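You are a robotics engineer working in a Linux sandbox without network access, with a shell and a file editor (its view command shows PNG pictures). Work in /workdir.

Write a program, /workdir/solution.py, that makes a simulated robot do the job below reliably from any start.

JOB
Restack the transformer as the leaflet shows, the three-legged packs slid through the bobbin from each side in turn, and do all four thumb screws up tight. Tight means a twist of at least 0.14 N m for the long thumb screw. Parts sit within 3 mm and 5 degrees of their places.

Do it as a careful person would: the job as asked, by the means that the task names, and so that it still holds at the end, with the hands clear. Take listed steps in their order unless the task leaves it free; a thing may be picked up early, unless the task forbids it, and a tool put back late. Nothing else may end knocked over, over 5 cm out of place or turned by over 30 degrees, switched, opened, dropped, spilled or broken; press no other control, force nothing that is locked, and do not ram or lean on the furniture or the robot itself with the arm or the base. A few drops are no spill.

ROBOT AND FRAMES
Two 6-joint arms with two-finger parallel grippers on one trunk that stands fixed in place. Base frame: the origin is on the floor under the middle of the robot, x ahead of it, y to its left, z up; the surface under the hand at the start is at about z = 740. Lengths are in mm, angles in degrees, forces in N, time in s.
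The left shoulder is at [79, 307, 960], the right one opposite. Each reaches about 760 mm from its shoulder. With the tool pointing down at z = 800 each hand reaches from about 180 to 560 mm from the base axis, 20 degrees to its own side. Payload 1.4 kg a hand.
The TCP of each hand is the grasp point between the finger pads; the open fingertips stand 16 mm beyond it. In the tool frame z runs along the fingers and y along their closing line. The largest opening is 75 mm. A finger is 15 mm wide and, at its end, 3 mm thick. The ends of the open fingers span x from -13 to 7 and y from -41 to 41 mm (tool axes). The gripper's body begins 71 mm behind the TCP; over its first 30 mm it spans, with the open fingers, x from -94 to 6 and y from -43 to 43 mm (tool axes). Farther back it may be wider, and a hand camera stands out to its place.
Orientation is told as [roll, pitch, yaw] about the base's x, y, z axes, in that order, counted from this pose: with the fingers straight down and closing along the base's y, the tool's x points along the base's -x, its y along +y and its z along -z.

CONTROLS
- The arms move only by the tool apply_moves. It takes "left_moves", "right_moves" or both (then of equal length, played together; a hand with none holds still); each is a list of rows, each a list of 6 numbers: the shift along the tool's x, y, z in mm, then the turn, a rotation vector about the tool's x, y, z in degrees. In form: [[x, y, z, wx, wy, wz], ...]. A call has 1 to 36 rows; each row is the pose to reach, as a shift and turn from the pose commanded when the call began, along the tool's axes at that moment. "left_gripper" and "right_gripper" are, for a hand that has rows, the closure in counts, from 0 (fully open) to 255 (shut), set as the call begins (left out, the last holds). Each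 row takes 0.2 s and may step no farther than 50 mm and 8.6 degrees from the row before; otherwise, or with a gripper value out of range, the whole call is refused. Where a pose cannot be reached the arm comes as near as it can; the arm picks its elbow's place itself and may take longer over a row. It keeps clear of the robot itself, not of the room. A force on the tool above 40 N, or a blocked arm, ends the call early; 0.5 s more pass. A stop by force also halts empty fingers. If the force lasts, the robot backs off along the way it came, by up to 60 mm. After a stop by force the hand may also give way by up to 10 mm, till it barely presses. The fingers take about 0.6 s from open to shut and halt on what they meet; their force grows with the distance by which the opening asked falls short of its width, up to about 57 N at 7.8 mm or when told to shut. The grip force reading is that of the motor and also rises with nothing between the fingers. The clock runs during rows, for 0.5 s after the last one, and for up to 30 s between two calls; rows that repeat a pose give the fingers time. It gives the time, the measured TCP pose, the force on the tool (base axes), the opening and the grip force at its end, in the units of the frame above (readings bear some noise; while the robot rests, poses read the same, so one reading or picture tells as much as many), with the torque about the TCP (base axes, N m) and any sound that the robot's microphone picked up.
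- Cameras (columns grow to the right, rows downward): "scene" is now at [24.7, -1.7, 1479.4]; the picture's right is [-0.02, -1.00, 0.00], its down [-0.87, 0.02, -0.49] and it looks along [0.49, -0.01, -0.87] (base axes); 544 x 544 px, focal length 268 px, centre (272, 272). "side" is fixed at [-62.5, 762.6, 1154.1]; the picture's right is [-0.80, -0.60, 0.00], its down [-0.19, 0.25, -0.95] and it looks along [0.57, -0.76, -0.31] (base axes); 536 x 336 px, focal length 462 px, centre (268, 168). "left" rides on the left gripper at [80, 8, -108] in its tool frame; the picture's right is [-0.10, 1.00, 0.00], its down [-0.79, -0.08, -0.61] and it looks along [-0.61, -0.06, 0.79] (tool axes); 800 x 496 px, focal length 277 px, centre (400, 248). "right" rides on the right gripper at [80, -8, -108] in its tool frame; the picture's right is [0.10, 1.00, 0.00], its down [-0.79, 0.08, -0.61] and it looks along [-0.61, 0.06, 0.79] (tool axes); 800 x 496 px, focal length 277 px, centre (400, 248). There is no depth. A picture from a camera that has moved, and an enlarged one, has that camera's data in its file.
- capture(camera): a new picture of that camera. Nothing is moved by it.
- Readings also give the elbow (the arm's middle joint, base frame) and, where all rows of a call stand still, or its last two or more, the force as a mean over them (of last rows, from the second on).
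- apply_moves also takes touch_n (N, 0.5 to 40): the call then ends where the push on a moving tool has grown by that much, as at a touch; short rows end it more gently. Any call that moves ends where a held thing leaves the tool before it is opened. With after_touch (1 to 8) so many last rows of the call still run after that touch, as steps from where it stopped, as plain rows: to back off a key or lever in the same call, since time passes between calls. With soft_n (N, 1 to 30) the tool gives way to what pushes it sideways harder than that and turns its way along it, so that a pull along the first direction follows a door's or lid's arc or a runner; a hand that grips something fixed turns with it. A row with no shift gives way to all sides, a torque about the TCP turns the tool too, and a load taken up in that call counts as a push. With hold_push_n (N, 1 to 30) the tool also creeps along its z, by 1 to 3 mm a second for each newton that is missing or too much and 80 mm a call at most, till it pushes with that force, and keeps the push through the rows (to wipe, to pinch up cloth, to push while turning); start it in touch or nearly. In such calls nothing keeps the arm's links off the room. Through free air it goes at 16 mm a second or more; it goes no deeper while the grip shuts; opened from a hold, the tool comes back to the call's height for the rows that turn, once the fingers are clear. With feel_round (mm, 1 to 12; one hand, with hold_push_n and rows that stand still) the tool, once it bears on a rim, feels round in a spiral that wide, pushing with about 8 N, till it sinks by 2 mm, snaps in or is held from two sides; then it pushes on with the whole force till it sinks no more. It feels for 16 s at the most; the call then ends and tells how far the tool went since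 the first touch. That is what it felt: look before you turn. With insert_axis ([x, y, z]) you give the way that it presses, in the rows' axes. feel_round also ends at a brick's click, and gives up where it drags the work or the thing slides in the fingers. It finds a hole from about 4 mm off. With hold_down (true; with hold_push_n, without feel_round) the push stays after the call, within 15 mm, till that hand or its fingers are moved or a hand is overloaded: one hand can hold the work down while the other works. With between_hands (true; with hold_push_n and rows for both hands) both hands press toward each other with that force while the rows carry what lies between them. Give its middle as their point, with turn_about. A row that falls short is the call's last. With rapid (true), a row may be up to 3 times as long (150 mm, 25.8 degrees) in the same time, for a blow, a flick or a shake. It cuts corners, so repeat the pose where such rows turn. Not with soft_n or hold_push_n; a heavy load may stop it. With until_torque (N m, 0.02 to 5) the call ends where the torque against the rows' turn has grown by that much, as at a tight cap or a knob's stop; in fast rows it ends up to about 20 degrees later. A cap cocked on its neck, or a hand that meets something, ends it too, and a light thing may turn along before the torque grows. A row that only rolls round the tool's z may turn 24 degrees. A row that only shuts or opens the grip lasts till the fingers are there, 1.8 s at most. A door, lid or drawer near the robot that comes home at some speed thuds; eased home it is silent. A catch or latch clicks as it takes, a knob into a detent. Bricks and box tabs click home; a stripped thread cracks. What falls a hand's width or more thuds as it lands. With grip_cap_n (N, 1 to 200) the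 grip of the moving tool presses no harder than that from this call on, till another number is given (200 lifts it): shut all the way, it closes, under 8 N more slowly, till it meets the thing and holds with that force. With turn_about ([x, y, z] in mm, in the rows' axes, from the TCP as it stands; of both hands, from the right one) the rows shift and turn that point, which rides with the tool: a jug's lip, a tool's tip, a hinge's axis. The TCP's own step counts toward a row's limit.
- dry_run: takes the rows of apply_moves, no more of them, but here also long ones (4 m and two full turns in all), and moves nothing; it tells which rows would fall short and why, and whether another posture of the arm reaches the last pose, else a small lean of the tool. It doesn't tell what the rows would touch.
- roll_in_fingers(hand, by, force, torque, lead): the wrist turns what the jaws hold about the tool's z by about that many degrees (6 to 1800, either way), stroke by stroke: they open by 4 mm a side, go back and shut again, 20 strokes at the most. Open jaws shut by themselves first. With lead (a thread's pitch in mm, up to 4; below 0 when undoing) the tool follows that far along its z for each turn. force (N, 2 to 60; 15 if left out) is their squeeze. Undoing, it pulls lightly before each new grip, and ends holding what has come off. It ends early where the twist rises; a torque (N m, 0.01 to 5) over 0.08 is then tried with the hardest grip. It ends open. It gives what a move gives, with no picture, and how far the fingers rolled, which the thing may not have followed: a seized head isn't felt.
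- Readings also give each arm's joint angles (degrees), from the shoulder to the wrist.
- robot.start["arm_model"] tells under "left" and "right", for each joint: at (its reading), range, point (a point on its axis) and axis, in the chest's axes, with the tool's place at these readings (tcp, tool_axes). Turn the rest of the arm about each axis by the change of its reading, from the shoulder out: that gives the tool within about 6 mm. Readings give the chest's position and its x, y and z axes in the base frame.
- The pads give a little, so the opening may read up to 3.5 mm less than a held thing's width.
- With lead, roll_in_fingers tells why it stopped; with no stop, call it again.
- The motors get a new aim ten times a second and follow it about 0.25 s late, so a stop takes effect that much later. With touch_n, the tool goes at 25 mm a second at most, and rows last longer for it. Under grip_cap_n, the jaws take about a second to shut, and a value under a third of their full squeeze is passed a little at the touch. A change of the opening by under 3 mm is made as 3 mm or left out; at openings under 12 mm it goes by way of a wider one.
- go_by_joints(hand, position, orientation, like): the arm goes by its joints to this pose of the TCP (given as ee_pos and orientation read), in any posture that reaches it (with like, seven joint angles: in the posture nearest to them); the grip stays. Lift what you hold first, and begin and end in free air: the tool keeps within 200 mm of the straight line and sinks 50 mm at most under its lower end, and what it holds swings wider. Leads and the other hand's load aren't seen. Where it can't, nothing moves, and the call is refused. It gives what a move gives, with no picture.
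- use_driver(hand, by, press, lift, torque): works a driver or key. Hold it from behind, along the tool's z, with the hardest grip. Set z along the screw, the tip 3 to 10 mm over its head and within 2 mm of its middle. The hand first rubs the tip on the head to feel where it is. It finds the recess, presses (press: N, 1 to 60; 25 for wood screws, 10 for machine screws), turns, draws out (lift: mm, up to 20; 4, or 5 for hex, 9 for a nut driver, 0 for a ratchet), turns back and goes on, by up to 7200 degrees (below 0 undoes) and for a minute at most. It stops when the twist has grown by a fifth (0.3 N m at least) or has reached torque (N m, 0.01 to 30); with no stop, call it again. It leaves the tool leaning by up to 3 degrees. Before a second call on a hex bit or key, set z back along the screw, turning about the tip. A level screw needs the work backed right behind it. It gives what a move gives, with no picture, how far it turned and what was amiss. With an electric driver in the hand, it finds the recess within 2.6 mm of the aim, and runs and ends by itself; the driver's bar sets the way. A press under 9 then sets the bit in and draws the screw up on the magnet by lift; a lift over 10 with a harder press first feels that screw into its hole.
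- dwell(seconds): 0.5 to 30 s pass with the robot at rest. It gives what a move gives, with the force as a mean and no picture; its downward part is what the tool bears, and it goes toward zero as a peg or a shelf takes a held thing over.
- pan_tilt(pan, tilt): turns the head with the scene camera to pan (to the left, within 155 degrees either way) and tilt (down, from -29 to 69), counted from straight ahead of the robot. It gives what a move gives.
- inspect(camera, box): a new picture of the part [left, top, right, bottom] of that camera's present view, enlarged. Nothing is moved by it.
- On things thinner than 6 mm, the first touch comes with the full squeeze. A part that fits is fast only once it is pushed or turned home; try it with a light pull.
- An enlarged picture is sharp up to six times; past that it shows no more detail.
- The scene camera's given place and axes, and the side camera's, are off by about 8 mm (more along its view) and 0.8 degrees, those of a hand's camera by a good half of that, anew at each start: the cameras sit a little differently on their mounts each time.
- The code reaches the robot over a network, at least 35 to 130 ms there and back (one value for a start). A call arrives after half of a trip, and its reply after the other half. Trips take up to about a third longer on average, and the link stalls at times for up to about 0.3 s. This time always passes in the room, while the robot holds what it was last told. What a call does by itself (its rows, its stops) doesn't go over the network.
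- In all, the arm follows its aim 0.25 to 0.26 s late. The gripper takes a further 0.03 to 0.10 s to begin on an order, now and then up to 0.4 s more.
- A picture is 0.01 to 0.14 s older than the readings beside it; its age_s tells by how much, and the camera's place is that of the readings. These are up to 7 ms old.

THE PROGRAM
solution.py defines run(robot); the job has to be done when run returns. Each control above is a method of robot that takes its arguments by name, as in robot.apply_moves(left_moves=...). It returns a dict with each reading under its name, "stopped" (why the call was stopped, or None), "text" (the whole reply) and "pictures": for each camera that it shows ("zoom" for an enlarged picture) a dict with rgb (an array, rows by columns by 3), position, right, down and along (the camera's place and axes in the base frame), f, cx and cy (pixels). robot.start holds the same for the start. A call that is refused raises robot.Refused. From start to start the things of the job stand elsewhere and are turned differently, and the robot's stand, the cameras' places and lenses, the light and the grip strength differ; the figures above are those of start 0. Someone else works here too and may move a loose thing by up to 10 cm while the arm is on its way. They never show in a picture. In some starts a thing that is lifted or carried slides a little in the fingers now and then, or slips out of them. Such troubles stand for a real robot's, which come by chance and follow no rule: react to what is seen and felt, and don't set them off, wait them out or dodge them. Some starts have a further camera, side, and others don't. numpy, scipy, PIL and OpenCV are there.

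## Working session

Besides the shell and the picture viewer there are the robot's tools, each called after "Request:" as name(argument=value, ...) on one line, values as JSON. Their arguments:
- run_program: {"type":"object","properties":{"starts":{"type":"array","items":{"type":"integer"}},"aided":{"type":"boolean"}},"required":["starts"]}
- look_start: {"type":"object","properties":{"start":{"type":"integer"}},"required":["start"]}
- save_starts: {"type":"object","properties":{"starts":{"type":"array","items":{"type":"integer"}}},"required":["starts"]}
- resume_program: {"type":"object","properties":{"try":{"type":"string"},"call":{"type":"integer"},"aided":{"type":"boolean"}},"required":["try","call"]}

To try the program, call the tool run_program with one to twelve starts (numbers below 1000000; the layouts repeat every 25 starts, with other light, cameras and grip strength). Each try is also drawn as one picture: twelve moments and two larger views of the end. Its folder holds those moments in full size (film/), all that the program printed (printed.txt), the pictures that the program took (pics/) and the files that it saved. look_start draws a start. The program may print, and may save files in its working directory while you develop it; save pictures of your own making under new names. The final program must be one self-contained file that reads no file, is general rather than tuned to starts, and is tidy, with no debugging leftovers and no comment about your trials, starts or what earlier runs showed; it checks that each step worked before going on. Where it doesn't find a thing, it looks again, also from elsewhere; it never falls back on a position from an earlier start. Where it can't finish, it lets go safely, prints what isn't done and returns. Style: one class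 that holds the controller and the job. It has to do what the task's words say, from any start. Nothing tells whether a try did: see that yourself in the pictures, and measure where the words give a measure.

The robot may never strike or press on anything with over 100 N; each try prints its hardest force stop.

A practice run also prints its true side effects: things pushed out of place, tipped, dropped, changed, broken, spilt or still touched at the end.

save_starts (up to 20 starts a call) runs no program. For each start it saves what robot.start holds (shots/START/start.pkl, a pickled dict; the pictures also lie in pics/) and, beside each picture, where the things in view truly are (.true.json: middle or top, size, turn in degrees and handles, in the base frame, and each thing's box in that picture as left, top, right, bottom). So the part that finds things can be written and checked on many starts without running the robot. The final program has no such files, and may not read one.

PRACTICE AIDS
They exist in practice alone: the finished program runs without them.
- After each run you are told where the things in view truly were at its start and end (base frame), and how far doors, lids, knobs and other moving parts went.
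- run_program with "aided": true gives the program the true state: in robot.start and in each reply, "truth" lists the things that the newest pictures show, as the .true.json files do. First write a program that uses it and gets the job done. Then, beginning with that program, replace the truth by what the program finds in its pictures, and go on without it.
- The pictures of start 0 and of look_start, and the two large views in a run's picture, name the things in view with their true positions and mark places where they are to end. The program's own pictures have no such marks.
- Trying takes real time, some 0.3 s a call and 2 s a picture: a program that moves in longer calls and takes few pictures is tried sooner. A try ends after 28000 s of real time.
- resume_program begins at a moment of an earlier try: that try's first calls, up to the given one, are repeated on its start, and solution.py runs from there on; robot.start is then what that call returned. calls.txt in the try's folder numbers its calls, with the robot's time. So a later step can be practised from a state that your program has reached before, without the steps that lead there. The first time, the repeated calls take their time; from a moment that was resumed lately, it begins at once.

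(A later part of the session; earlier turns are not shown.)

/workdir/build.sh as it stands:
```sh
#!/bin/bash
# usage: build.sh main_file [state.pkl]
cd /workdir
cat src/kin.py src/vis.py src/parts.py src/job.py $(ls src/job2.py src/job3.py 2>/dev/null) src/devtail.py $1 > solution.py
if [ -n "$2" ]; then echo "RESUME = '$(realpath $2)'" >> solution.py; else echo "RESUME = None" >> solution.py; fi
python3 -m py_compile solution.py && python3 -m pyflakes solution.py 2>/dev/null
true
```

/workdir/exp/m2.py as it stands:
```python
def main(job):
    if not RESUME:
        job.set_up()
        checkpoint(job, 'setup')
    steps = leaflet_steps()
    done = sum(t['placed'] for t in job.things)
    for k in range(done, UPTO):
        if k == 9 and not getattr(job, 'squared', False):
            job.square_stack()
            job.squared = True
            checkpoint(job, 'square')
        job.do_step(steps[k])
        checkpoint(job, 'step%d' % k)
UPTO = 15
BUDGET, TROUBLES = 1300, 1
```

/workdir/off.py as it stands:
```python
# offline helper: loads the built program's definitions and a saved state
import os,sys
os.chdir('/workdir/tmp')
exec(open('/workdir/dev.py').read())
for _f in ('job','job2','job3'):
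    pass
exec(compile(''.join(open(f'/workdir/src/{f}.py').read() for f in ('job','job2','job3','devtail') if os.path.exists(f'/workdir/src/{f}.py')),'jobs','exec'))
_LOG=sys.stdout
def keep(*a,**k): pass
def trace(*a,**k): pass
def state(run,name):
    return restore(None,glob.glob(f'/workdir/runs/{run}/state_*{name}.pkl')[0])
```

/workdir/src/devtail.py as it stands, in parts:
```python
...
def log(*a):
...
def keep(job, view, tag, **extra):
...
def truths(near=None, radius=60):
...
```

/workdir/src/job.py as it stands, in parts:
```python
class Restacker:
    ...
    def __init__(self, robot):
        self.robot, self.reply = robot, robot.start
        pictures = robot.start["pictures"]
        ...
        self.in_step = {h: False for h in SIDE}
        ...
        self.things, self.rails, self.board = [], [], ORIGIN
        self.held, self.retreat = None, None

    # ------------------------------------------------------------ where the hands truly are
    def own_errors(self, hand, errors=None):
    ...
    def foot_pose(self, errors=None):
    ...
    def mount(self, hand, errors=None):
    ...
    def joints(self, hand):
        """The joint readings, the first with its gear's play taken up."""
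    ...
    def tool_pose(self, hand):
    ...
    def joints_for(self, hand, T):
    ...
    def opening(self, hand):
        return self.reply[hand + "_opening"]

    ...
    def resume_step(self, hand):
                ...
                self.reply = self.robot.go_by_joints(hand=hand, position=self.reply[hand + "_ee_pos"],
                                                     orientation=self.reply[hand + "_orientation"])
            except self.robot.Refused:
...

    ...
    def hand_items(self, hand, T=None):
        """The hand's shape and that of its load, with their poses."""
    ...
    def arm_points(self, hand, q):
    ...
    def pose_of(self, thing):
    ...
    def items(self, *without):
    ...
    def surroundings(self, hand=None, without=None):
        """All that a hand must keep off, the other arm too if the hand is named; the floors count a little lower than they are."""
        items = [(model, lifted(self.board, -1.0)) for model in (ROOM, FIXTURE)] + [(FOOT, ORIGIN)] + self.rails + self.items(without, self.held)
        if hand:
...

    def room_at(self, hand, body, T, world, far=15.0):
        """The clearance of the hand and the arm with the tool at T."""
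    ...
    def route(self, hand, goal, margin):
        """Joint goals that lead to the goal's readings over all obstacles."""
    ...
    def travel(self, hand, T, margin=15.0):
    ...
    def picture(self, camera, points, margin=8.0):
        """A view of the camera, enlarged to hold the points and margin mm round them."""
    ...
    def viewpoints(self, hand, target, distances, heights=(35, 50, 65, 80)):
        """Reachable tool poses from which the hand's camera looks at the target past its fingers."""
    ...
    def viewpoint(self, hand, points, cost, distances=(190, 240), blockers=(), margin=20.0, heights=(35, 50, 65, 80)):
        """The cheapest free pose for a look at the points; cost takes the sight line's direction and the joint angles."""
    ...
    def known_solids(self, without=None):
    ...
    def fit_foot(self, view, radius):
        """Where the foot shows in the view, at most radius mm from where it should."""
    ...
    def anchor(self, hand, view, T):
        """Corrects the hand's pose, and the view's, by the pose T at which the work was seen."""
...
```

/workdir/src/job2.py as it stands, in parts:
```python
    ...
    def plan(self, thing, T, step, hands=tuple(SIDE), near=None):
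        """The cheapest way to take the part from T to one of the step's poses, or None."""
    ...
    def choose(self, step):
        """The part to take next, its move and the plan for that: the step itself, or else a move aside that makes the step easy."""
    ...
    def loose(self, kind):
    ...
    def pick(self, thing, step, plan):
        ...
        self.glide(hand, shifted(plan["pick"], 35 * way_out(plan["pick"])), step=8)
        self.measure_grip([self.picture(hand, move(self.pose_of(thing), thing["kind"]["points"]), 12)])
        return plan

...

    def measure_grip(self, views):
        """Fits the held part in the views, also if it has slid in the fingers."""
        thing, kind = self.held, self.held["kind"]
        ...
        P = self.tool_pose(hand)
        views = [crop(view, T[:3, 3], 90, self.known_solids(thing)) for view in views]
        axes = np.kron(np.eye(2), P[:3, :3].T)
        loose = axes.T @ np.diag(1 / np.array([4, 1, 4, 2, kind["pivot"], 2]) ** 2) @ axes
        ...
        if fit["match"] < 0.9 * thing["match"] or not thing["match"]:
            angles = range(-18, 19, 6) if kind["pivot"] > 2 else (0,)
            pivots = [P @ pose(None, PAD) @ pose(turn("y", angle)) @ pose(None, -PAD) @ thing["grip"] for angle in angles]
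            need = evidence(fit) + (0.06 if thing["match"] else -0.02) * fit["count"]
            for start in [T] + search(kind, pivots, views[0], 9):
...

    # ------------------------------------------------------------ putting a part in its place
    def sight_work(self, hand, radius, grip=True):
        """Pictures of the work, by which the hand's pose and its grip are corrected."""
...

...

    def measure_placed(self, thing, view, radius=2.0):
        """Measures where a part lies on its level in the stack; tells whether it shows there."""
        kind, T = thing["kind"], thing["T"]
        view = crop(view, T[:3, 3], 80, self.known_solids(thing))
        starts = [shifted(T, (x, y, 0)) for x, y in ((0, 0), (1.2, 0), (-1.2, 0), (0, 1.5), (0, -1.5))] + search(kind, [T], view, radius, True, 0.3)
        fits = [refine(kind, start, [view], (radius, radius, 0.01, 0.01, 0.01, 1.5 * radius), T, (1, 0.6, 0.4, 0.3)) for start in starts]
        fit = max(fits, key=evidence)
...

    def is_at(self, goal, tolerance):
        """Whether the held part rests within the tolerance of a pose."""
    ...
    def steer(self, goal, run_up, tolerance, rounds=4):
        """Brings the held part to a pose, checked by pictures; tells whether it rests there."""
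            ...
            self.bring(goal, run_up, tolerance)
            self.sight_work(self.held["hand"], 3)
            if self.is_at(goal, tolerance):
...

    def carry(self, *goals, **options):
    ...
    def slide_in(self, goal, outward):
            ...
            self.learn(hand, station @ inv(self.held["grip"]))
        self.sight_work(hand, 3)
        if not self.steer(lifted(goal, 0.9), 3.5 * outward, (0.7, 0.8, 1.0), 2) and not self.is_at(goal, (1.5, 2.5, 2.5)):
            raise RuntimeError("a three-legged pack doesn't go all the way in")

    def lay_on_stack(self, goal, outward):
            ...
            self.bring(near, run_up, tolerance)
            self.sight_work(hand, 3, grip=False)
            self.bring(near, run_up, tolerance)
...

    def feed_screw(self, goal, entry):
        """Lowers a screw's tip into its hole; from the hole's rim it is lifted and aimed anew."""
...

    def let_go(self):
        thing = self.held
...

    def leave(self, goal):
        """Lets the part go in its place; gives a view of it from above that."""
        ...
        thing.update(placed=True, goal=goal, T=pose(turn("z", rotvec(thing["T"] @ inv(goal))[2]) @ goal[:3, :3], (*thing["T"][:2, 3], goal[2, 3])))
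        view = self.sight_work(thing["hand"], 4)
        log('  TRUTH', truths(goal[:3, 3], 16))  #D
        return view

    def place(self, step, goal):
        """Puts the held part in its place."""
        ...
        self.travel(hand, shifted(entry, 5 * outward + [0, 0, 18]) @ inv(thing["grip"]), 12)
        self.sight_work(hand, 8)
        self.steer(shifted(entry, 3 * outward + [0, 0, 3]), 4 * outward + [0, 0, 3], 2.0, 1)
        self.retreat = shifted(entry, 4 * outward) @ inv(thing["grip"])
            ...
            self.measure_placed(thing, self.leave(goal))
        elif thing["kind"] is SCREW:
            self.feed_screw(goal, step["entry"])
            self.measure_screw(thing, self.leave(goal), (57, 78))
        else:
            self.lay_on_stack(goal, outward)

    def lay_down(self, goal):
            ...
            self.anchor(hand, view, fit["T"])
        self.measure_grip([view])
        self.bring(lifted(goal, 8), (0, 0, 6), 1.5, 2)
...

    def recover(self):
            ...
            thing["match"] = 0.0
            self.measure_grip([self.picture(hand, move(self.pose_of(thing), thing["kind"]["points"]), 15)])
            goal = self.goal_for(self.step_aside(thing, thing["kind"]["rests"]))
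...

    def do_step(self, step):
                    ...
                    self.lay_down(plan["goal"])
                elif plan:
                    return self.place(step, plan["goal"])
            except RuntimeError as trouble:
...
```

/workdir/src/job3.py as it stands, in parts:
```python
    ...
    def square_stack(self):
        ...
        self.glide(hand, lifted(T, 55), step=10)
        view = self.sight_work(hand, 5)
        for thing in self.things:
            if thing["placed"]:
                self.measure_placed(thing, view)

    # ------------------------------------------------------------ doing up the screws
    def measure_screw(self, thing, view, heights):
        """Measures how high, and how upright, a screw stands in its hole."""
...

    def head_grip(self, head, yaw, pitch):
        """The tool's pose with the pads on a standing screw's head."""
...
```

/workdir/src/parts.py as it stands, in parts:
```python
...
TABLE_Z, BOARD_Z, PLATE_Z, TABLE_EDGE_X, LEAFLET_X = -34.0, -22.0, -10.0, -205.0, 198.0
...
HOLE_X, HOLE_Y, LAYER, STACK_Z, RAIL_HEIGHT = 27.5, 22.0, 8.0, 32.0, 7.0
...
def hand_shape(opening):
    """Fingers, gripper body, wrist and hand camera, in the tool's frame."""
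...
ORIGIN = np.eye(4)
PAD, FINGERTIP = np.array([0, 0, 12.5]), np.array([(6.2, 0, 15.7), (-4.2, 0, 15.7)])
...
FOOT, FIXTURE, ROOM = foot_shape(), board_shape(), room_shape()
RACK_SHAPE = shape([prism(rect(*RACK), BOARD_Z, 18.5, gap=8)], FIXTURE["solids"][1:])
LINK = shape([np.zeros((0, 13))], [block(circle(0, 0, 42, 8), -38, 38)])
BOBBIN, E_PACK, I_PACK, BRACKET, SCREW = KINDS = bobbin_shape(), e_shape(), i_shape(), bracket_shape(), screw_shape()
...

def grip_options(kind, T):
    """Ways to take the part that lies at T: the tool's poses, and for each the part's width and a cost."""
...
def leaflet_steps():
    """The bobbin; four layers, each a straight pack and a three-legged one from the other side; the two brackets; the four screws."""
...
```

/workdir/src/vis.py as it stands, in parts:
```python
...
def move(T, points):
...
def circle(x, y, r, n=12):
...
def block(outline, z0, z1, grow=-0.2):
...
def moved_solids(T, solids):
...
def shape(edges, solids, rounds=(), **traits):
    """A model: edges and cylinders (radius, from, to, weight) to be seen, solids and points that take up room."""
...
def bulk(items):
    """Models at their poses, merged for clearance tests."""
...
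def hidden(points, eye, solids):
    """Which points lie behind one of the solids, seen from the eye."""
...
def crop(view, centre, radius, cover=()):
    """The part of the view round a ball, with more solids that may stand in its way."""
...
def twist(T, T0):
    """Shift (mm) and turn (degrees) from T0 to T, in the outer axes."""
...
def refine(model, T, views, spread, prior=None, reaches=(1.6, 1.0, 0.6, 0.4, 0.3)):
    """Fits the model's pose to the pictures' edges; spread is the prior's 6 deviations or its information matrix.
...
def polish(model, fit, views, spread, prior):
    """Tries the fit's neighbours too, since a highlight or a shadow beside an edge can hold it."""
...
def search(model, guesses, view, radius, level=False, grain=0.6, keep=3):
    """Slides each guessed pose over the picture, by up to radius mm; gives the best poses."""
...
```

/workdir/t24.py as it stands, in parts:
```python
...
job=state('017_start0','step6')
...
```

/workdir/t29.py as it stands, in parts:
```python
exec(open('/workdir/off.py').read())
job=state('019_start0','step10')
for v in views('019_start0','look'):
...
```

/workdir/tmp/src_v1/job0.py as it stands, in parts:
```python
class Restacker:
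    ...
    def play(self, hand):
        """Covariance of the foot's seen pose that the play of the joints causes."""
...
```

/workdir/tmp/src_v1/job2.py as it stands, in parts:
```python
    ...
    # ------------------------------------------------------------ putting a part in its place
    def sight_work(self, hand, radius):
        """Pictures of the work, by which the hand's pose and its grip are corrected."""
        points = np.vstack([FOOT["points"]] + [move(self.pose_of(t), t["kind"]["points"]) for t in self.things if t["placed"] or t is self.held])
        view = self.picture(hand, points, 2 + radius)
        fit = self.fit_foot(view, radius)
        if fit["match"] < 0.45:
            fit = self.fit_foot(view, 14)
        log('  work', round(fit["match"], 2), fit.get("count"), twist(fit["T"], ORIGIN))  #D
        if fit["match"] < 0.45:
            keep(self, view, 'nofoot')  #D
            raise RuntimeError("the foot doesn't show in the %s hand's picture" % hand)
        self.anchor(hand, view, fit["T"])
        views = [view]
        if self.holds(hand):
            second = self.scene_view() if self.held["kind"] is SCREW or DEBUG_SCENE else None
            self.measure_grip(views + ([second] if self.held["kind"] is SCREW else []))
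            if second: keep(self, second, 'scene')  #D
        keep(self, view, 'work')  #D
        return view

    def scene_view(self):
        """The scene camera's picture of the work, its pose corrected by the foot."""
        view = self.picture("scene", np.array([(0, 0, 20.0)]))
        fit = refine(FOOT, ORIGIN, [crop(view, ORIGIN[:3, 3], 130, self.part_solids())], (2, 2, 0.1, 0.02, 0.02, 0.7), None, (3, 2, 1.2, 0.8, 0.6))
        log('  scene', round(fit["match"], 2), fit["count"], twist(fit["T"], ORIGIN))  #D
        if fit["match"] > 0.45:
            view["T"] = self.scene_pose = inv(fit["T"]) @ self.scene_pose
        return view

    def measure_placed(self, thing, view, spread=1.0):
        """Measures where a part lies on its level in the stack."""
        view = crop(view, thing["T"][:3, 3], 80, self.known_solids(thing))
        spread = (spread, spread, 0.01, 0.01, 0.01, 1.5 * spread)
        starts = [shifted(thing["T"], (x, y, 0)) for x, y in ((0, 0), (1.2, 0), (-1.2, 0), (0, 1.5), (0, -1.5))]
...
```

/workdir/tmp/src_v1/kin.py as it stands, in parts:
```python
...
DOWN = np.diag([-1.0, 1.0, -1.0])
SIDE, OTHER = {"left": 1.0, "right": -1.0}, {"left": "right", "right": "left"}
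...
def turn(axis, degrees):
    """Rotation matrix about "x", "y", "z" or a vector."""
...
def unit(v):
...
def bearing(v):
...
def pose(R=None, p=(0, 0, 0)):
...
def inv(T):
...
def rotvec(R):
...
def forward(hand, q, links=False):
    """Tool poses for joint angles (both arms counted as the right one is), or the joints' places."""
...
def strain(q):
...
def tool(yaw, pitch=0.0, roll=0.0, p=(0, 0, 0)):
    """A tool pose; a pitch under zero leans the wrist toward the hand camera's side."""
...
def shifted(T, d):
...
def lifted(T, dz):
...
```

View /workdir/tmp/a.png

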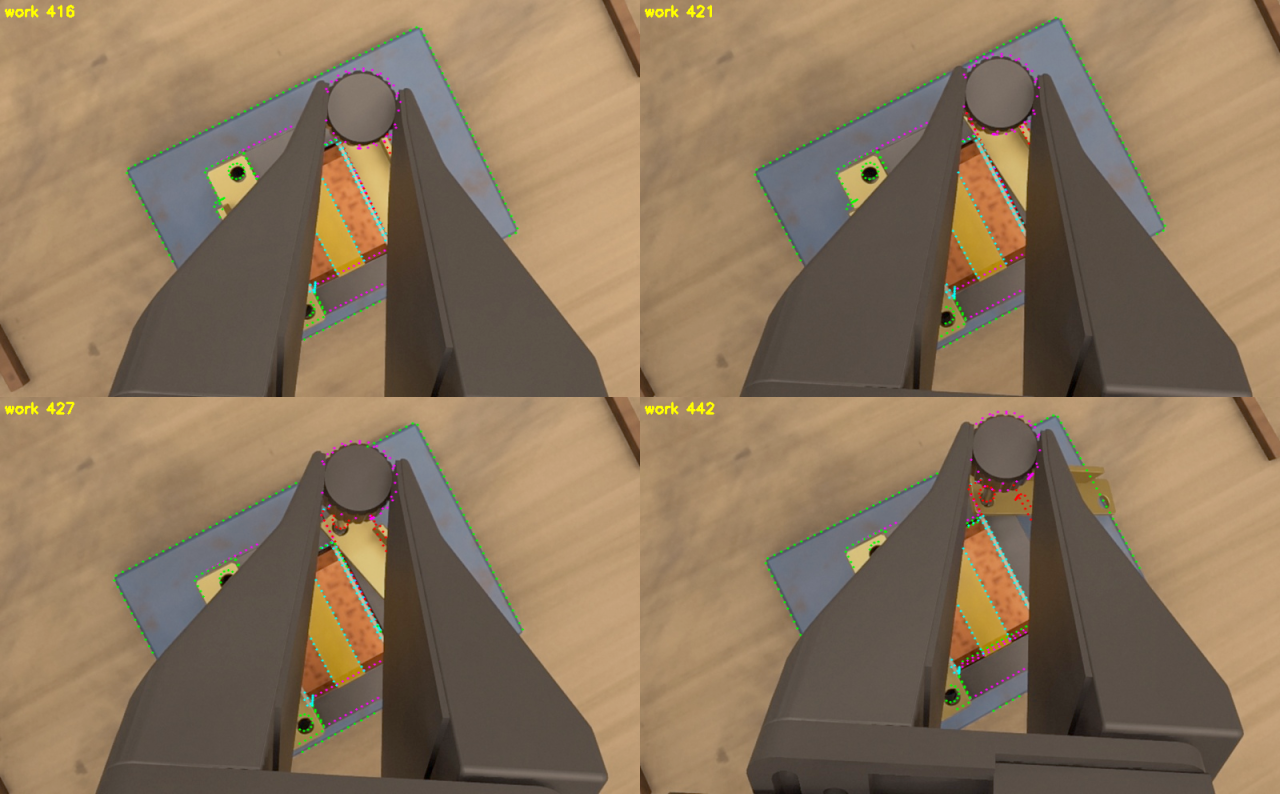

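```bash
cd /workdir && cp -r src tmp/src_v2 && python3 - <<'EOF'
import re
s=open('src/job2.py').read()
a=s.index('    def sight_work(self'); b=s.index('    def measure_placed(')
s=s[:a]+'''    def sight_work(self, hand, radius):
        """A picture of the work, by which the hand's pose is corrected."""
        points = np.vstack([FOOT["points"]] + [move(self.pose_of(t), t["kind"]["points"]) for t in self.things if t["placed"] or t is self.held])
        view = self.picture(hand, points, 2 + radius)
        fit = self.fit_foot(view, radius)
        if fit["match"] < 0.45:
            fit = self.fit_foot(view, 14)
        log('  work', hand, round(fit["match"], 2), fit.get("count"), twist(fit["T"], ORIGIN))  #D
        if fit["match"] < 0.45:
            keep(self, view, 'nofoot')  #D
            raise RuntimeError("the foot doesn't show in the %s hand's picture" % hand)
        self.anchor(hand, view, fit["T"])
        return view

    def sight_load(self, radius):
        """Measures where the held part is over the work; a screw is seen by the other hand, since its head hides it from above."""
        thing, hand = self.held, self.held["hand"]
        if thing["kind"] is SCREW:
            views = self.sight_from_posts(OTHER[hand])
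            pivots = [self.tool_pose(hand) @ T for T in pivoted(thing["grip"], 18 if radius > 5 else 6)]
            T = self.fit_screw(thing, views, pivots, radius + 4)
            if T is None:
                raise RuntimeError("the screw doesn't show in the fingers")
            log('  grip', twist(inv(self.tool_pose(hand)) @ T, thing["grip"]))  #D
            thing["grip"] = inv(self.tool_pose(hand)) @ T
        else:
            views = [self.sight_work(hand, radius)]
            self.measure_grip(views[0])
        for view in views:  #D
            keep(self, view, 'work')  #D
        return views

'''+s[b:]
s=s.replace('''    def measure_grip(self, views):
        """Fits the held part in the views, also if it has slid in the fingers."""''','''    def measure_grip(self, view):
        """Fits the held part in the view, also if it has slid in the fingers."""''')
s=s.replace("views = [crop(view, T[:3, 3], 90, self.known_solids(thing)) for view in views]\n        axes","views = [crop(view, T[:3, 3], 90, self.known_solids(thing))]\n        axes")
s=s.replace('''            angles = range(-18, 19, 6) if kind["pivot"] > 2 else (0,)
            pivots = [P @ pose(None, PAD) @ pose(turn("y", angle)) @ pose(None, -PAD) @ thing["grip"] for angle in angles]
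''','''            pivots = [P @ grip for grip in pivoted(thing["grip"], 18 if kind["pivot"] > 2 else 0)]
''')
s=s.replace('self.measure_grip([self.picture(hand, move(self.pose_of(thing), thing["kind"]["points"]), 12)])','self.measure_grip(self.picture(hand, move(self.pose_of(thing), thing["kind"]["points"]), 12))')
s=s.replace('self.measure_grip([self.picture(hand, move(self.pose_of(thing), thing["kind"]["points"]), 15)])','self.measure_grip(self.picture(hand, move(self.pose_of(thing), thing["kind"]["points"]), 15))')
s=s.replace('self.measure_grip([view])','self.measure_grip(view)')
s=s.replace('self.sight_work(self.held["hand"], 3)','self.sight_load(3)')
s=s.replace('''        self.sight_work(hand, 3)
        if not self.steer(lifted(goal, 0.9)''','''        self.sight_load(3)
        if not self.steer(lifted(goal, 0.9)''')
s=s.replace('self.sight_work(hand, 3, grip=False)','self.sight_work(hand, 3)')
s=s.replace('''        self.sight_work(hand, 8)
        self.steer(shifted(entry, 3''','''        self.sight_load(8)
        self.steer(shifted(entry, 3''')
a=s.index('    def feed_screw('); b=s.index('    def let_go(')
s=s[:a]+s[b:]
s=s.replace('''        elif thing["kind"] is SCREW:
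            self.feed_screw(goal, step["entry"])
            self.measure_screw(thing, self.leave(goal), (57, 78))
''','')
s=s.replace('''                elif plan:
                    return self.place(step, plan["goal"])''','''                elif plan:
                    return self.put_screw(plan["goal"]) if step["kind"] is SCREW else self.place(step, plan["goal"])''')
s=s.replace('''    def measure_placed(self, thing, view, radius=2.0):''','''    def measure_placed(self, thing, views, radius=2.0):''')
s=s.replace('''        view = crop(view, T[:3, 3], 80, self.known_solids(thing))
        starts = [shifted(T, (x, y, 0)) for x, y in ((0, 0), (1.2, 0), (-1.2, 0), (0, 1.5), (0, -1.5))] + search(kind, [T], view, radius, True, 0.3)
        fits = [refine(kind, start, [view], (''','''        views = [crop(view, T[:3, 3], 80, self.known_solids(thing)) for view in views]
        starts = [shifted(T, (x, y, 0)) for x, y in ((0, 0), (1.2, 0), (-1.2, 0), (0, 1.5), (0, -1.5))] + search(kind, [T], views[0], radius, True, 0.3)
        fits = [refine(kind, start, views, (''')
s=s.replace('''        view = self.sight_work(thing["hand"], 4)
        log('  TRUTH', truths(goal[:3, 3], 16))  #D
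        return view''','''        view = self.sight_work(thing["hand"], 4)
        keep(self, view, 'left')  #D
        log('  TRUTH', truths(goal[:3, 3], 16))  #D
        return [view]''')
open('src/job2.py','w').write(s)

s=open('src/parts.py').read()
s=s.replace('''def grip_options(kind, T):''','''def pivoted(grip, most):
    """The grip as it would be if the part had swung between the pads, by up to so many degrees."""
    return [pose(None, PAD) @ pose(turn("y", angle)) @ pose(None, -PAD) @ grip for angle in range(-most, most + 1, 6)]


def grip_options(kind, T):''')
open('src/parts.py','w').write(s)

s=open('src/job3.py').read()
s=s.replace('''        view = self.sight_work(hand, 5)
        for thing in self.things:
            if thing["placed"]:
                self.measure_placed(thing, view)
''','''        view = self.sight_work(hand, 5)
        for thing in self.things:
            if thing["placed"]:
                self.measure_placed(thing, [view])
''')
a=s.index('    # ------------------------------------------------------------ doing up the screws'); b=s.index('    def head_grip(')
s=s[:a]+'''    # ------------------------------------------------------------ putting the screws in
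    def choose_posts(self, hand, hole):
        """Two poses from which the hand's camera sees over the hole, the sight lines across each other."""
        other = OTHER[hand]
        points = np.array([(*hole[:2], z) for z in range(37, 100, 6)] + [(x, y, PLATE_Z + 1) for x in (-47, 47) for y in (-67, 67)])
        blockers = self.known_solids(self.held) + moved_solids(self.board, ROOM["solids"][1:])
        blockers += [s for dz in (0, -25) for s in moved_solids(lifted(self.tool_pose(other), dz), hand_shape(18)["solids"])]
        blockers += [s for p in self.arm_points(other, self.joints(other)) for s in moved_solids(pose(None, p), LINK["solids"])]
        self.posts, last = [], np.zeros(2)
        for _ in range(3):
            T = self.viewpoint(hand, points, lambda direction, q: strain(q) + 6 * (unit(direction[:2]) @ last) ** 2 - direction[2],
                               (230, 300), blockers, 45, (25, 35, 48))
            if T is None:
                raise RuntimeError("the %s hand's camera can't get a view of the stack" % hand)
            self.posts, last = [T] + self.posts[:1], unit((points.mean(0) - (T @ self.mount(hand))[:3, 3])[:2])
        log('  posts', hand, [(T @ self.mount(hand))[:3, 3].round() for T in self.posts], [self.joints_for(hand, T).round() for T in self.posts])  #D

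    def sight_from_posts(self, hand):
        views = []
        for T in sorted(self.posts, key=lambda post: np.linalg.norm(twist(post, self.tool_pose(hand)))):
            if np.linalg.norm(twist(T, self.tool_pose(hand))) > 25:
                self.travel(hand, T, 30)
            views.append(self.sight_work(hand, 8))
        return views

    def fit_screw(self, thing, views, guesses, radius):
        """The screw's pose near the guesses, as the views show it, or None."""
        middle = guesses[len(guesses) // 2]
        views = [crop(view, move(middle, (0, 0, -25)), 55 + radius, self.known_solids(thing)) for view in views]
        starts = [middle] + [T for first, second in (views, views[::-1]) for start in search(SCREW, guesses, first, radius, keep=3)
                             for T in search(SCREW, [start], second, radius, keep=1)]
        spread = (radius, radius, radius, 6, 6, 0.1)
        fit = max((refine(SCREW, T, views, spread, middle, (2.5, 1.6, 1.0, 0.6, 0.4, 0.3)) for T in starts), key=evidence)
        fit = polish(SCREW, fit, views, spread, middle)
        log('  screw', round(fit["match"], 2), fit["count"], move(fit["T"], (0, 0, -60)), rotvec(fit["T"] @ inv(pose(turn("z", bearing(fit["T"][:3, 0])))))[:2], 'centre', move(fit["T"], (0, 0, -27)), truths(move(fit["T"], (0, 0, -27)), 14))  #D
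        return fit["T"] if fit["match"] > 0.45 and fit["count"] > 40 else None

    def aim_over(self, goal, views):
        """The screw's goal moved half way to where the bracket's hole is seen."""
        bracket = next(t for t in self.things if t["kind"] is BRACKET and t["placed"] and t["goal"][1, 3] * goal[1, 3] > 0)
        if not self.measure_placed(bracket, views, 3):
            raise RuntimeError("a bracket doesn't lie in its place")
        holes = move(bracket["T"], [(x, 0, 0) for x in (HOLE_X, -HOLE_X)])[:, :2] - goal[:2, 3]
        return shifted(goal, np.r_[min(holes, key=np.linalg.norm) / 2, 0])

    def put_screw(self, goal):
        """Lowers the held screw into its hole and lets it drop; from the hole's rim it is lifted and aimed anew."""
        thing, hand = self.held, self.held["hand"]
        self.travel(hand, lifted(goal, 46) @ inv(thing["grip"]), 12)
        self.choose_posts(OTHER[hand], goal[:3, 3])
        for _ in range(4):
            aim = self.aim_over(goal, self.sight_load(8))
            self.retreat = lifted(aim, 30) @ inv(thing["grip"])
            self.steer(lifted(aim, 27), (0, 0, 4), 2.0, 1)
            self.steer(lifted(aim, 21), (0, 0, 4), (0.7, 0.7, 1.2), 4)
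            for station in (lifted(aim, 13), lifted(goal, 6.5), goal):
                self.carry(station, step=1.5)
                if not self.is_at(station, (4, 4, 2.2)):
                    break
            if self.pose_of(thing)[2, 3] < goal[2, 3] + 10:
                break
            self.carry(lifted(self.pose_of(thing), 12), step=3)
        else:
            raise RuntimeError("a screw doesn't go into its hole")
        self.let_go()
        views = self.sight_from_posts(OTHER[hand])
        T = self.fit_screw(thing, views, [pose(None, (*goal[:2, 3], z)) for z in (60, 68, 76)], 8)
        thing["T"] = thing["T"] if T is None else T  #D
        for view in views:  #D
            keep(self, view, 'left')  #D
        if T is None or np.linalg.norm(move(T, (0, 0, 32 - T[2, 3]))[:2] - goal[:2, 3]) > 3:
            raise RuntimeError("a screw doesn't stand in its hole")
        thing.update(placed=True, goal=goal, T=T)

    # ------------------------------------------------------------ doing up the screws
'''+s[b:]
open('src/job3.py','w').write(s)
s=open('src/job.py').read()
s=s.replace("self.held, self.retreat = None, None\n\n    # ---","self.held, self.retreat, self.posts = None, None, []\n\n    # ---")
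open('src/job.py','w').write(s)
EOF
grep -n "sight_work\|measure_placed" src/job2.py src/job3.py | cut -c1-150; cat t24.py
```

```text
src/job2.py:220:    def sight_work(self, hand, radius):
src/job2.py:246:            views = [self.sight_work(hand, radius)]
src/job2.py:252:    def measure_placed(self, thing, views, radius=2.0):
src/job2.py:332:            if not self.measure_placed(thing, self.leave(goal), 4):
src/job2.py:340:            self.sight_work(hand, 3)
src/job2.py:357:        view = self.sight_work(thing["hand"], 4)
src/job2.py:372:            self.measure_placed(thing, self.leave(goal))
src/job2.py:375:            self.measure_placed(thing, self.leave(goal))
src/job3.py:19:        self.sight_work(hand, 8)
src/job3.py:21:        self.sight_work(hand, 3)
src/job3.py:27:        view = self.sight_work(hand, 5)
src/job3.py:30:                self.measure_placed(thing, [view])
src/job3.py:54:            views.append(self.sight_work(hand, 8))
src/job3.py:72:        if not self.measure_placed(bracket, views, 3):
exec(open('/workdir/off.py').read())
job=state('017_start0','step6')
steps=leaflet_steps()
for k in range(7,15):
    step=steps[k]; t0=time.time()
    if not job.loose(step['kind']): break
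    if k==9:
        for hand in SIDE:
            world = job.surroundings()
            for pitch in range(-48, 1, 8):
                R = tool(0, pitch)[:3, :3]
                T = pose(R, [0, 0, -4 - ((FINGERTIP - PAD) @ R.T)[:, 2].min()] - R @ PAD)
                q = job.joints_for(hand, np.array([T, lifted(T, 55)]))
                print(hand,pitch,reserve(q).min().round(1),job.room_at(hand, hand_bulk(70), T, world, 6))
    t,mv,p=job.choose(step)
    print(k,step['kind']['name'],mv is step,p['hand'],round(p['cost'],1),round(time.time()-t0,1))
    G=p['goal']@inv(t['T'])@p['pick']
    print('    ',t['T'][:3,3],job.joints_for(p['hand'],p['pick']).round(),job.joints_for(p['hand'],G).round(),'z axis',G[:3,2],'x',G[:3,0],p['goal'][:3,3])
    if mv is not step:
        t['T']=p['goal']; t,mv,p=job.choose(step)
        G=p['goal']@inv(t['T'])@p['pick']
        print('  then',mv is step,p['hand'],round(p['cost'],1),job.joints_for(p['hand'],p['pick']).round(),job.joints_for(p['hand'],G).round(),'z axis',G[:3,2])
    t.update(placed=True,goal=p['goal'],T=p['goal'] if step['kind'] is not SCREW else pose(None,(*p['goal'][:2,3],60)))
```

```bash
cd /workdir && cat > t30.py <<'EOF'
exec(open('/workdir/off.py').read())
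job=state('019_start0','step10')
steps=leaflet_steps()
def put(job,hand,T):
    q=job.joints_for(hand,T); P=forward(hand,q); job.play[hand]=0
    job.reply[hand+'_ee_pos']=P[:3,3]; job.reply[hand+'_orientation']=Rot.from_matrix(P[:3,:3]@DOWN).as_euler('xyz',degrees=True)
for k in range(11,15):
    step=steps[k]; t0=time.time()
    if not job.loose(step['kind']): break
    t,mv,p=job.choose(step)
    G=p['goal']@inv(t['T'])@p['pick']
    print(k,mv is step,p['hand'],round(p['cost'],1),round(time.time()-t0,1),'z axis',G[:3,2],'x',G[:3,0])
    if mv is not step:
        t['T']=p['goal']; t,mv,p=job.choose(step); G=p['goal']@inv(t['T'])@p['pick']
    h=p['hand']; t.update(hand=h,grip=inv(p['pick'])@t['T'],width=18); job.held=t; job.reply[h+'_opening']=16
    put(job,h,lifted(G,46)); t0=time.time()
    o=OTHER[h]; put(job,o,inv(job.foot_pose()) @ tool(20 * SIDE[o], 0, 0, [250, 520 * SIDE[o], 1000]))
    job.choose_posts(o,p['goal'][:3,3]); print('   time',time.time()-t0)
    for T in job.posts:
        print('   route',len(job.route(o,job.joints_for(o,T),30))); put(job,o,T)
    job.held=None
    t.update(placed=True,goal=p['goal'],T=pose(None,(*p['goal'][:2,3],60)))
    for o in SIDE: put(job,o,inv(job.foot_pose()) @ tool(20 * SIDE[o], 0, 0, [250, 520 * SIDE[o], 1000]))
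EOF
python3 t30.py
```

```text
[   0 c 402 t 529 cpu   1]   options [np.float64(4.7), np.float64(3.0), np.float64(7.9)]
11 True right 3.0 0.7 z axis [ 0.46 -0.27 -0.85] x [ 0.73 -0.42  0.53]
[   2 c 402 t 529 cpu   3]   posts left [array([-116.,  219.,  174.]), array([-116.,  219.,  174.])] [array([  3.,  42.,  89.,  26., 153., -34.]), array([  3.,  42.,  89.,  26., 153., -34.])]
   time 1.7767632007598877
   route 1
   route 1
[   3 c 402 t 529 cpu   3]   options [np.float64(4.5), np.float64(8.0)]
12 True right 4.5 0.7 z axis [-0.15  0.58 -0.8 ] x [-0.2   0.78  0.6 ]
[   3 c 402 t 529 cpu   4]   posts left [array([-266.,   16.,  219.]), array([-67., 284., 174.])] [array([-37.,  -5., 126.,  16.,  73., -72.]), array([ -5.,  21.,  96.,  48., 138.,  67.])]
   time 0.2961235046386719
   route 1
   route 2
[   4 c 402 t 529 cpu   5]   options [np.float64(9.3)]
[  12 c 402 t 529 cpu  12]   options [np.float64(9.3), np.float64(7.3)]
13 False right 6.3 8.0 z axis [ 0.18  0.34 -0.92] x [-0.47 -0.8  -0.38]
[  12 c 402 t 529 cpu  12]   options [np.float64(0.9)]
[  12 c 402 t 529 cpu  13]   posts right [array([-235.,  -77.,  174.]), array([ -27., -252.,  174.])] [array([ 33.,   3., 130.,  -9.,  89.,  54.]), array([ 17.,  11., 121.,   5.,  49., -83.])]
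   time 0.6793346405029297
   route 1
   route 1
```

```bash
cd /workdir && cat > t31.py <<'EOF'
exec(open('/workdir/t30.py').read().split('for k in range')[0])
step=steps[11]
t,mv,p=job.choose(step)
G=p['goal']@inv(t['T'])@p['pick']
h=p['hand']; t.update(hand=h,grip=inv(p['pick'])@t['T'],width=18); job.held=t; job.reply[h+'_opening']=16
put(job,h,lifted(G,46)); hand=OTHER[h]; other=h; self=job; hole=p['goal'][:3,3]
print(move(inv(job.foot_pose()),forward(h,job.joints(h),links=True)))
points = np.array([(*hole[:2], z) for z in range(37, 100, 6)] + [(x, y, PLATE_Z + 1) for x in (-47, 47) for y in (-67, 67)])
blockers = self.known_solids(self.held) + moved_solids(self.board, ROOM["solids"][1:])
b2= [s for dz in (0, -25) for s in moved_solids(lifted(self.tool_pose(other), dz), hand_shape(18)["solids"])]
b3= [s for p in self.arm_points(other, self.joints(other)) for s in moved_solids(pose(None, p), LINK["solids"])]
world, body = self.surroundings(hand), bulk(self.hand_items(hand, ORIGIN))
target=points.mean(0)
poses,q=self.viewpoints(hand,target,(170,230,300),(12,25,35,48))
rows={}
for T,a in zip(poses,q):
    eye=(T@self.mount(hand))[:3,3]; d=eye-target
    key=(round(bearing(d)/20)*20,round(np.degrees(np.arcsin(unit(d)[2]))),round(np.linalg.norm(d),-1))
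    r=self.room_at(hand,body,T,world,45)
    v=(r,-strain(a),[hidden(points,eye,b).sum() for b in (blockers,b2,b3)])
    if key not in rows or v[:2]>rows[key][:2]: rows[key]=v
for k in sorted(rows):
    if rows[k][0]>20: print(k,round(rows[k][0]),round(rows[k][1],1),[int(x) for x in rows[k][2]],end=' | ')
EOF
python3 t31.py
```

```text
[   0 c 402 t 529 cpu   1]   options [np.float64(4.7), np.float64(3.0), np.float64(7.9)]
[[-433.68 -314.36  185.71]
 [-267.65 -141.82  296.89]
 [ -94.04   38.51  327.96]
 [ -86.02   46.78  254.87]]
(80, 12, np.float64(230.0)) 24 -1.7 [1, 1, 0] | (100, 12, np.float64(230.0)) 43 -0.9 [1, 1, 0] | (100, 12, np.float64(300.0)) 40 -0.1 [1, 1, 0] | (120, 12, np.float64(230.0)) 40 -0.4 [1, 1, 0] | (120, 12, np.float64(300.0)) 45 -0.7 [1, 1, 0] | (120, 25, np.float64(230.0)) 24 -0.1 [1, 2, 0] | (120, 25, np.float64(300.0)) 45 -0.2 [1, 2, 0] | (120, 35, np.float64(300.0)) 40 -0.1 [1, 3, 0] | (140, 12, np.float64(230.0)) 30 -0.2 [2, 0, 0] | (140, 12, np.float64(300.0)) 35 -0.2 [2, 2, 0] | (140, 25, np.float64(230.0)) 28 -0.0 [2, 9, 0] | (160, 12, np.float64(230.0)) 33 -0.2 [2, 0, 0] | (160, 12, np.float64(300.0)) 45 -0.2 [1, 2, 0] | (160, 25, np.float64(230.0)) 28 -0.0 [1, 9, 0] | (160, 25, np.float64(300.0)) 29 -0.1 [0, 9, 0] | 
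```

```bash
cd /workdir && python3 - <<'EOF'
s=open('src/job3.py').read()
s=s.replace('''lambda direction, q: strain(q) + 6 * (unit(direction[:2]) @ last) ** 2 - direction[2],
                               (230, 300), blockers, 45, (25, 35, 48))''','''lambda direction, q: strain(q) + 0.8 / (1.05 - (unit(direction[:2]) @ last) ** 2) + 4 * (direction[2] + 0.55) ** 2,
                               (200, 270, 340), blockers, 32, (12, 23, 35, 48))''')
open('src/job3.py','w').write(s)
EOF
python3 t30.py
```

```text
[   0 c 402 t 529 cpu   1]   options [np.float64(4.7), np.float64(3.0), np.float64(7.9)]
11 True right 3.0 0.6 z axis [ 0.46 -0.27 -0.85] x [ 0.73 -0.42  0.53]
[   2 c 402 t 529 cpu   3]   posts left [array([-312.,  -16.,  117.]), array([-38., 311., 117.])] [array([-55.,  -0., 153., -32.,  48., -70.]), array([  4.,  31.,  93.,  46., 153.,  75.])]
   time 2.0434892177581787
   route 2
   route 3
[   4 c 402 t 529 cpu   5]   options [np.float64(4.5), np.float64(8.0)]
12 True right 4.5 0.7 z axis [-0.15  0.58 -0.8 ] x [-0.2   0.78  0.6 ]
[   5 c 402 t 529 cpu   5]   posts left [array([-299.,   16.,  242.]), array([-52., 197., 125.])] [array([-41., -12., 127.,  24.,  70., -75.]), array([-20.,  15., 133., -13., 128.,  80.])]
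   time 0.376758337020874
   route 1
   route 1
[   6 c 402 t 529 cpu   6]   options [np.float64(9.3)]
[  13 c 402 t 529 cpu  13]   options [np.float64(9.3), np.float64(7.3)]
13 False right 6.3 7.9 z axis [ 0.18  0.34 -0.92] x [-0.47 -0.8  -0.38]
[  13 c 402 t 529 cpu  13]   options [np.float64(0.9)]
[  14 c 402 t 529 cpu  15]   posts right [array([ -19., -208.,  299.]), array([-274.,  -91.,  180.])] [array([ 28.,  18.,  83.,  50.,  70., -87.]), array([ 51.,   2., 120.,   9., 113.,  22.])]
   time 1.3458166122436523
   route 1
   route 1
```

```bash
cd /workdir && python3 - <<'EOF'
s=open('src/parts.py').read()
s=s.replace('''LINK = shape(''','''MAST = shape([np.zeros((0, 13))], [block(circle(0, 0, 75, 8), 0, 1600)])
LINK = shape(''')
open('src/parts.py','w').write(s)
s=open('src/job.py').read()
s=s.replace('''+ [(FOOT, ORIGIN)] + self.rails + self.items(without, self.held)''','''+ [(FOOT, ORIGIN), (MAST, inv(self.foot_pose()))]
        items += self.rails + self.items(without, self.held)''')
open('src/job.py','w').write(s)
EOF
python3 t30.py | grep posts; sed -i 's/^BUDGET, TROUBLES.*/BUDGET, TROUBLES = 1500, 1/' exp/m2.py; ./build.sh exp/m2.py runs/019_start0/state_0402_step10.pkl
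```

```text
[   2 c 402 t 529 cpu   3]   posts left [array([-312.,  -16.,  117.]), array([-38., 311., 117.])] [array([-55.,  -0., 153., -32.,  48., -70.]), array([  4.,  31.,  93.,  46., 153.,  75.])]
[   5 c 402 t 529 cpu   5]   posts left [array([-299.,   16.,  242.]), array([-52., 197., 125.])] [array([-41., -12., 127.,  24.,  70., -75.]), array([-20.,  15., 133., -13., 128.,  80.])]
[  12 c 402 t 529 cpu  13]   posts right [array([ -19., -208.,  299.]), array([-274.,  -91.,  180.])] [array([ 28.,  18.,  83.,  50.,  70., -87.]), array([ 51.,   2., 120.,   9., 113.,  22.])]
```

Request:
resume_program(try="019_start0", call=402, aided=true)

```text
start 0: the program ran to its end; ended at 1046 s after 253 calls; force stops 0; side effects: none; picture: runs/020_start0/film.png
truly, at the start (base frame, mm): wound bobbin middle [403.0, 68.0, 779.0], turned -15.0 degrees; straight core pack middle [415.0, 285.0, 763.0], turned -90.0 degrees; three-legged core pack middle [415.0, -135.0, 763.0], turned -90.0 degrees; straight core pack middle [415.0, -225.0, 763.0], turned -90.0 degrees; three-legged core pack middle [415.0, 195.0, 763.0], turned 90.0 degrees; straight core pack middle [520.0, 285.0, 763.0], turned -90.0 degrees; three-legged core pack middle [520.0, -135.0, 763.0], turned -90.0 degrees; straight core pack middle [520.0, -225.0, 763.0], turned -90.0 degrees; three-legged core pack middle [520.0, 195.0, 763.0], turned 90.0 degrees; clamp bracket middle [506.0, -349.0, 759.0], turned -158.0 degrees; clamp bracket middle [526.0, 440.0, 754.0], turned 172.0 degrees; long thumb screw middle [669.0, -81.0, 753.0], turned 0.0 degrees; long thumb screw middle [645.0, -159.0, 758.0], turned -40.0 degrees; long thumb screw middle [659.0, -13.0, 754.0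], turned -26.0 degrees; long thumb screw middle [588.0, -223.0, 758.0], turned -163.0 degrees; transformer parts board middle [500.0, 30.0, 766.0], turned -90.0 degrees
truly, at the end (base frame, mm): wound bobbin middle [510.0, 30.0, 791.0], turned 90.0 degrees; straight core pack middle [510.0, 52.0, 778.0], turned -90.0 degrees; three-legged core pack middle [510.0, 25.0, 778.0], turned -90.0 degrees; straight core pack middle [510.0, 8.0, 786.0], turned -90.0 degrees; three-legged core pack middle [510.0, 36.0, 786.0], turned 90.0 degrees; straight core pack middle [511.0, 52.0, 794.0], turned -90.0 degrees; three-legged core pack middle [510.0, 25.0, 794.0], turned -90.0 degrees; straight core pack middle [509.0, 8.0, 802.0], turned -90.0 degrees; three-legged core pack middle [510.0, 36.0, 802.0], turned 89.0 degrees; clamp bracket middle [512.0, -10.0, 771.0], turned 92.0 degrees; clamp bracket middle [510.0, 55.0, 813.0], turned 89.0 degrees; long thumb screw middle [669.0, -81.0, 753.0], turned 0.0 degrees; long thumb screw middle [646.0, -159.0, 758.0], turned -40.0 degrees; long thumb screw middle [538.0, 8.0, 806.0], turned 136.0 degrees; long thumb screw middle [483.0, 52.0, 806.0], turned 180.0 degrees; transformer foot middle [510.0, 30.0, 763.0], turned -90.0 degrees
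solution.py", line 922, in follow
    return self.send(hand, angles, **options)
           ~~~~~~~~~^^^^^^^^^^^^^^^^^^^^^^^^^
  File "solution.py", line 904, in send
    self.reply = self.robot.apply_moves(**{hand + "_moves": rows}, **options)
                 ~~~~~~~~~~~~~~~~~~~~~~^^^^^^^^^^^^^^^^^^^^^^^^^^^^^^^^^^^^^^
  File "solution.py", line 1881, in call
    raise Enough()
<run_path>.Enough
```

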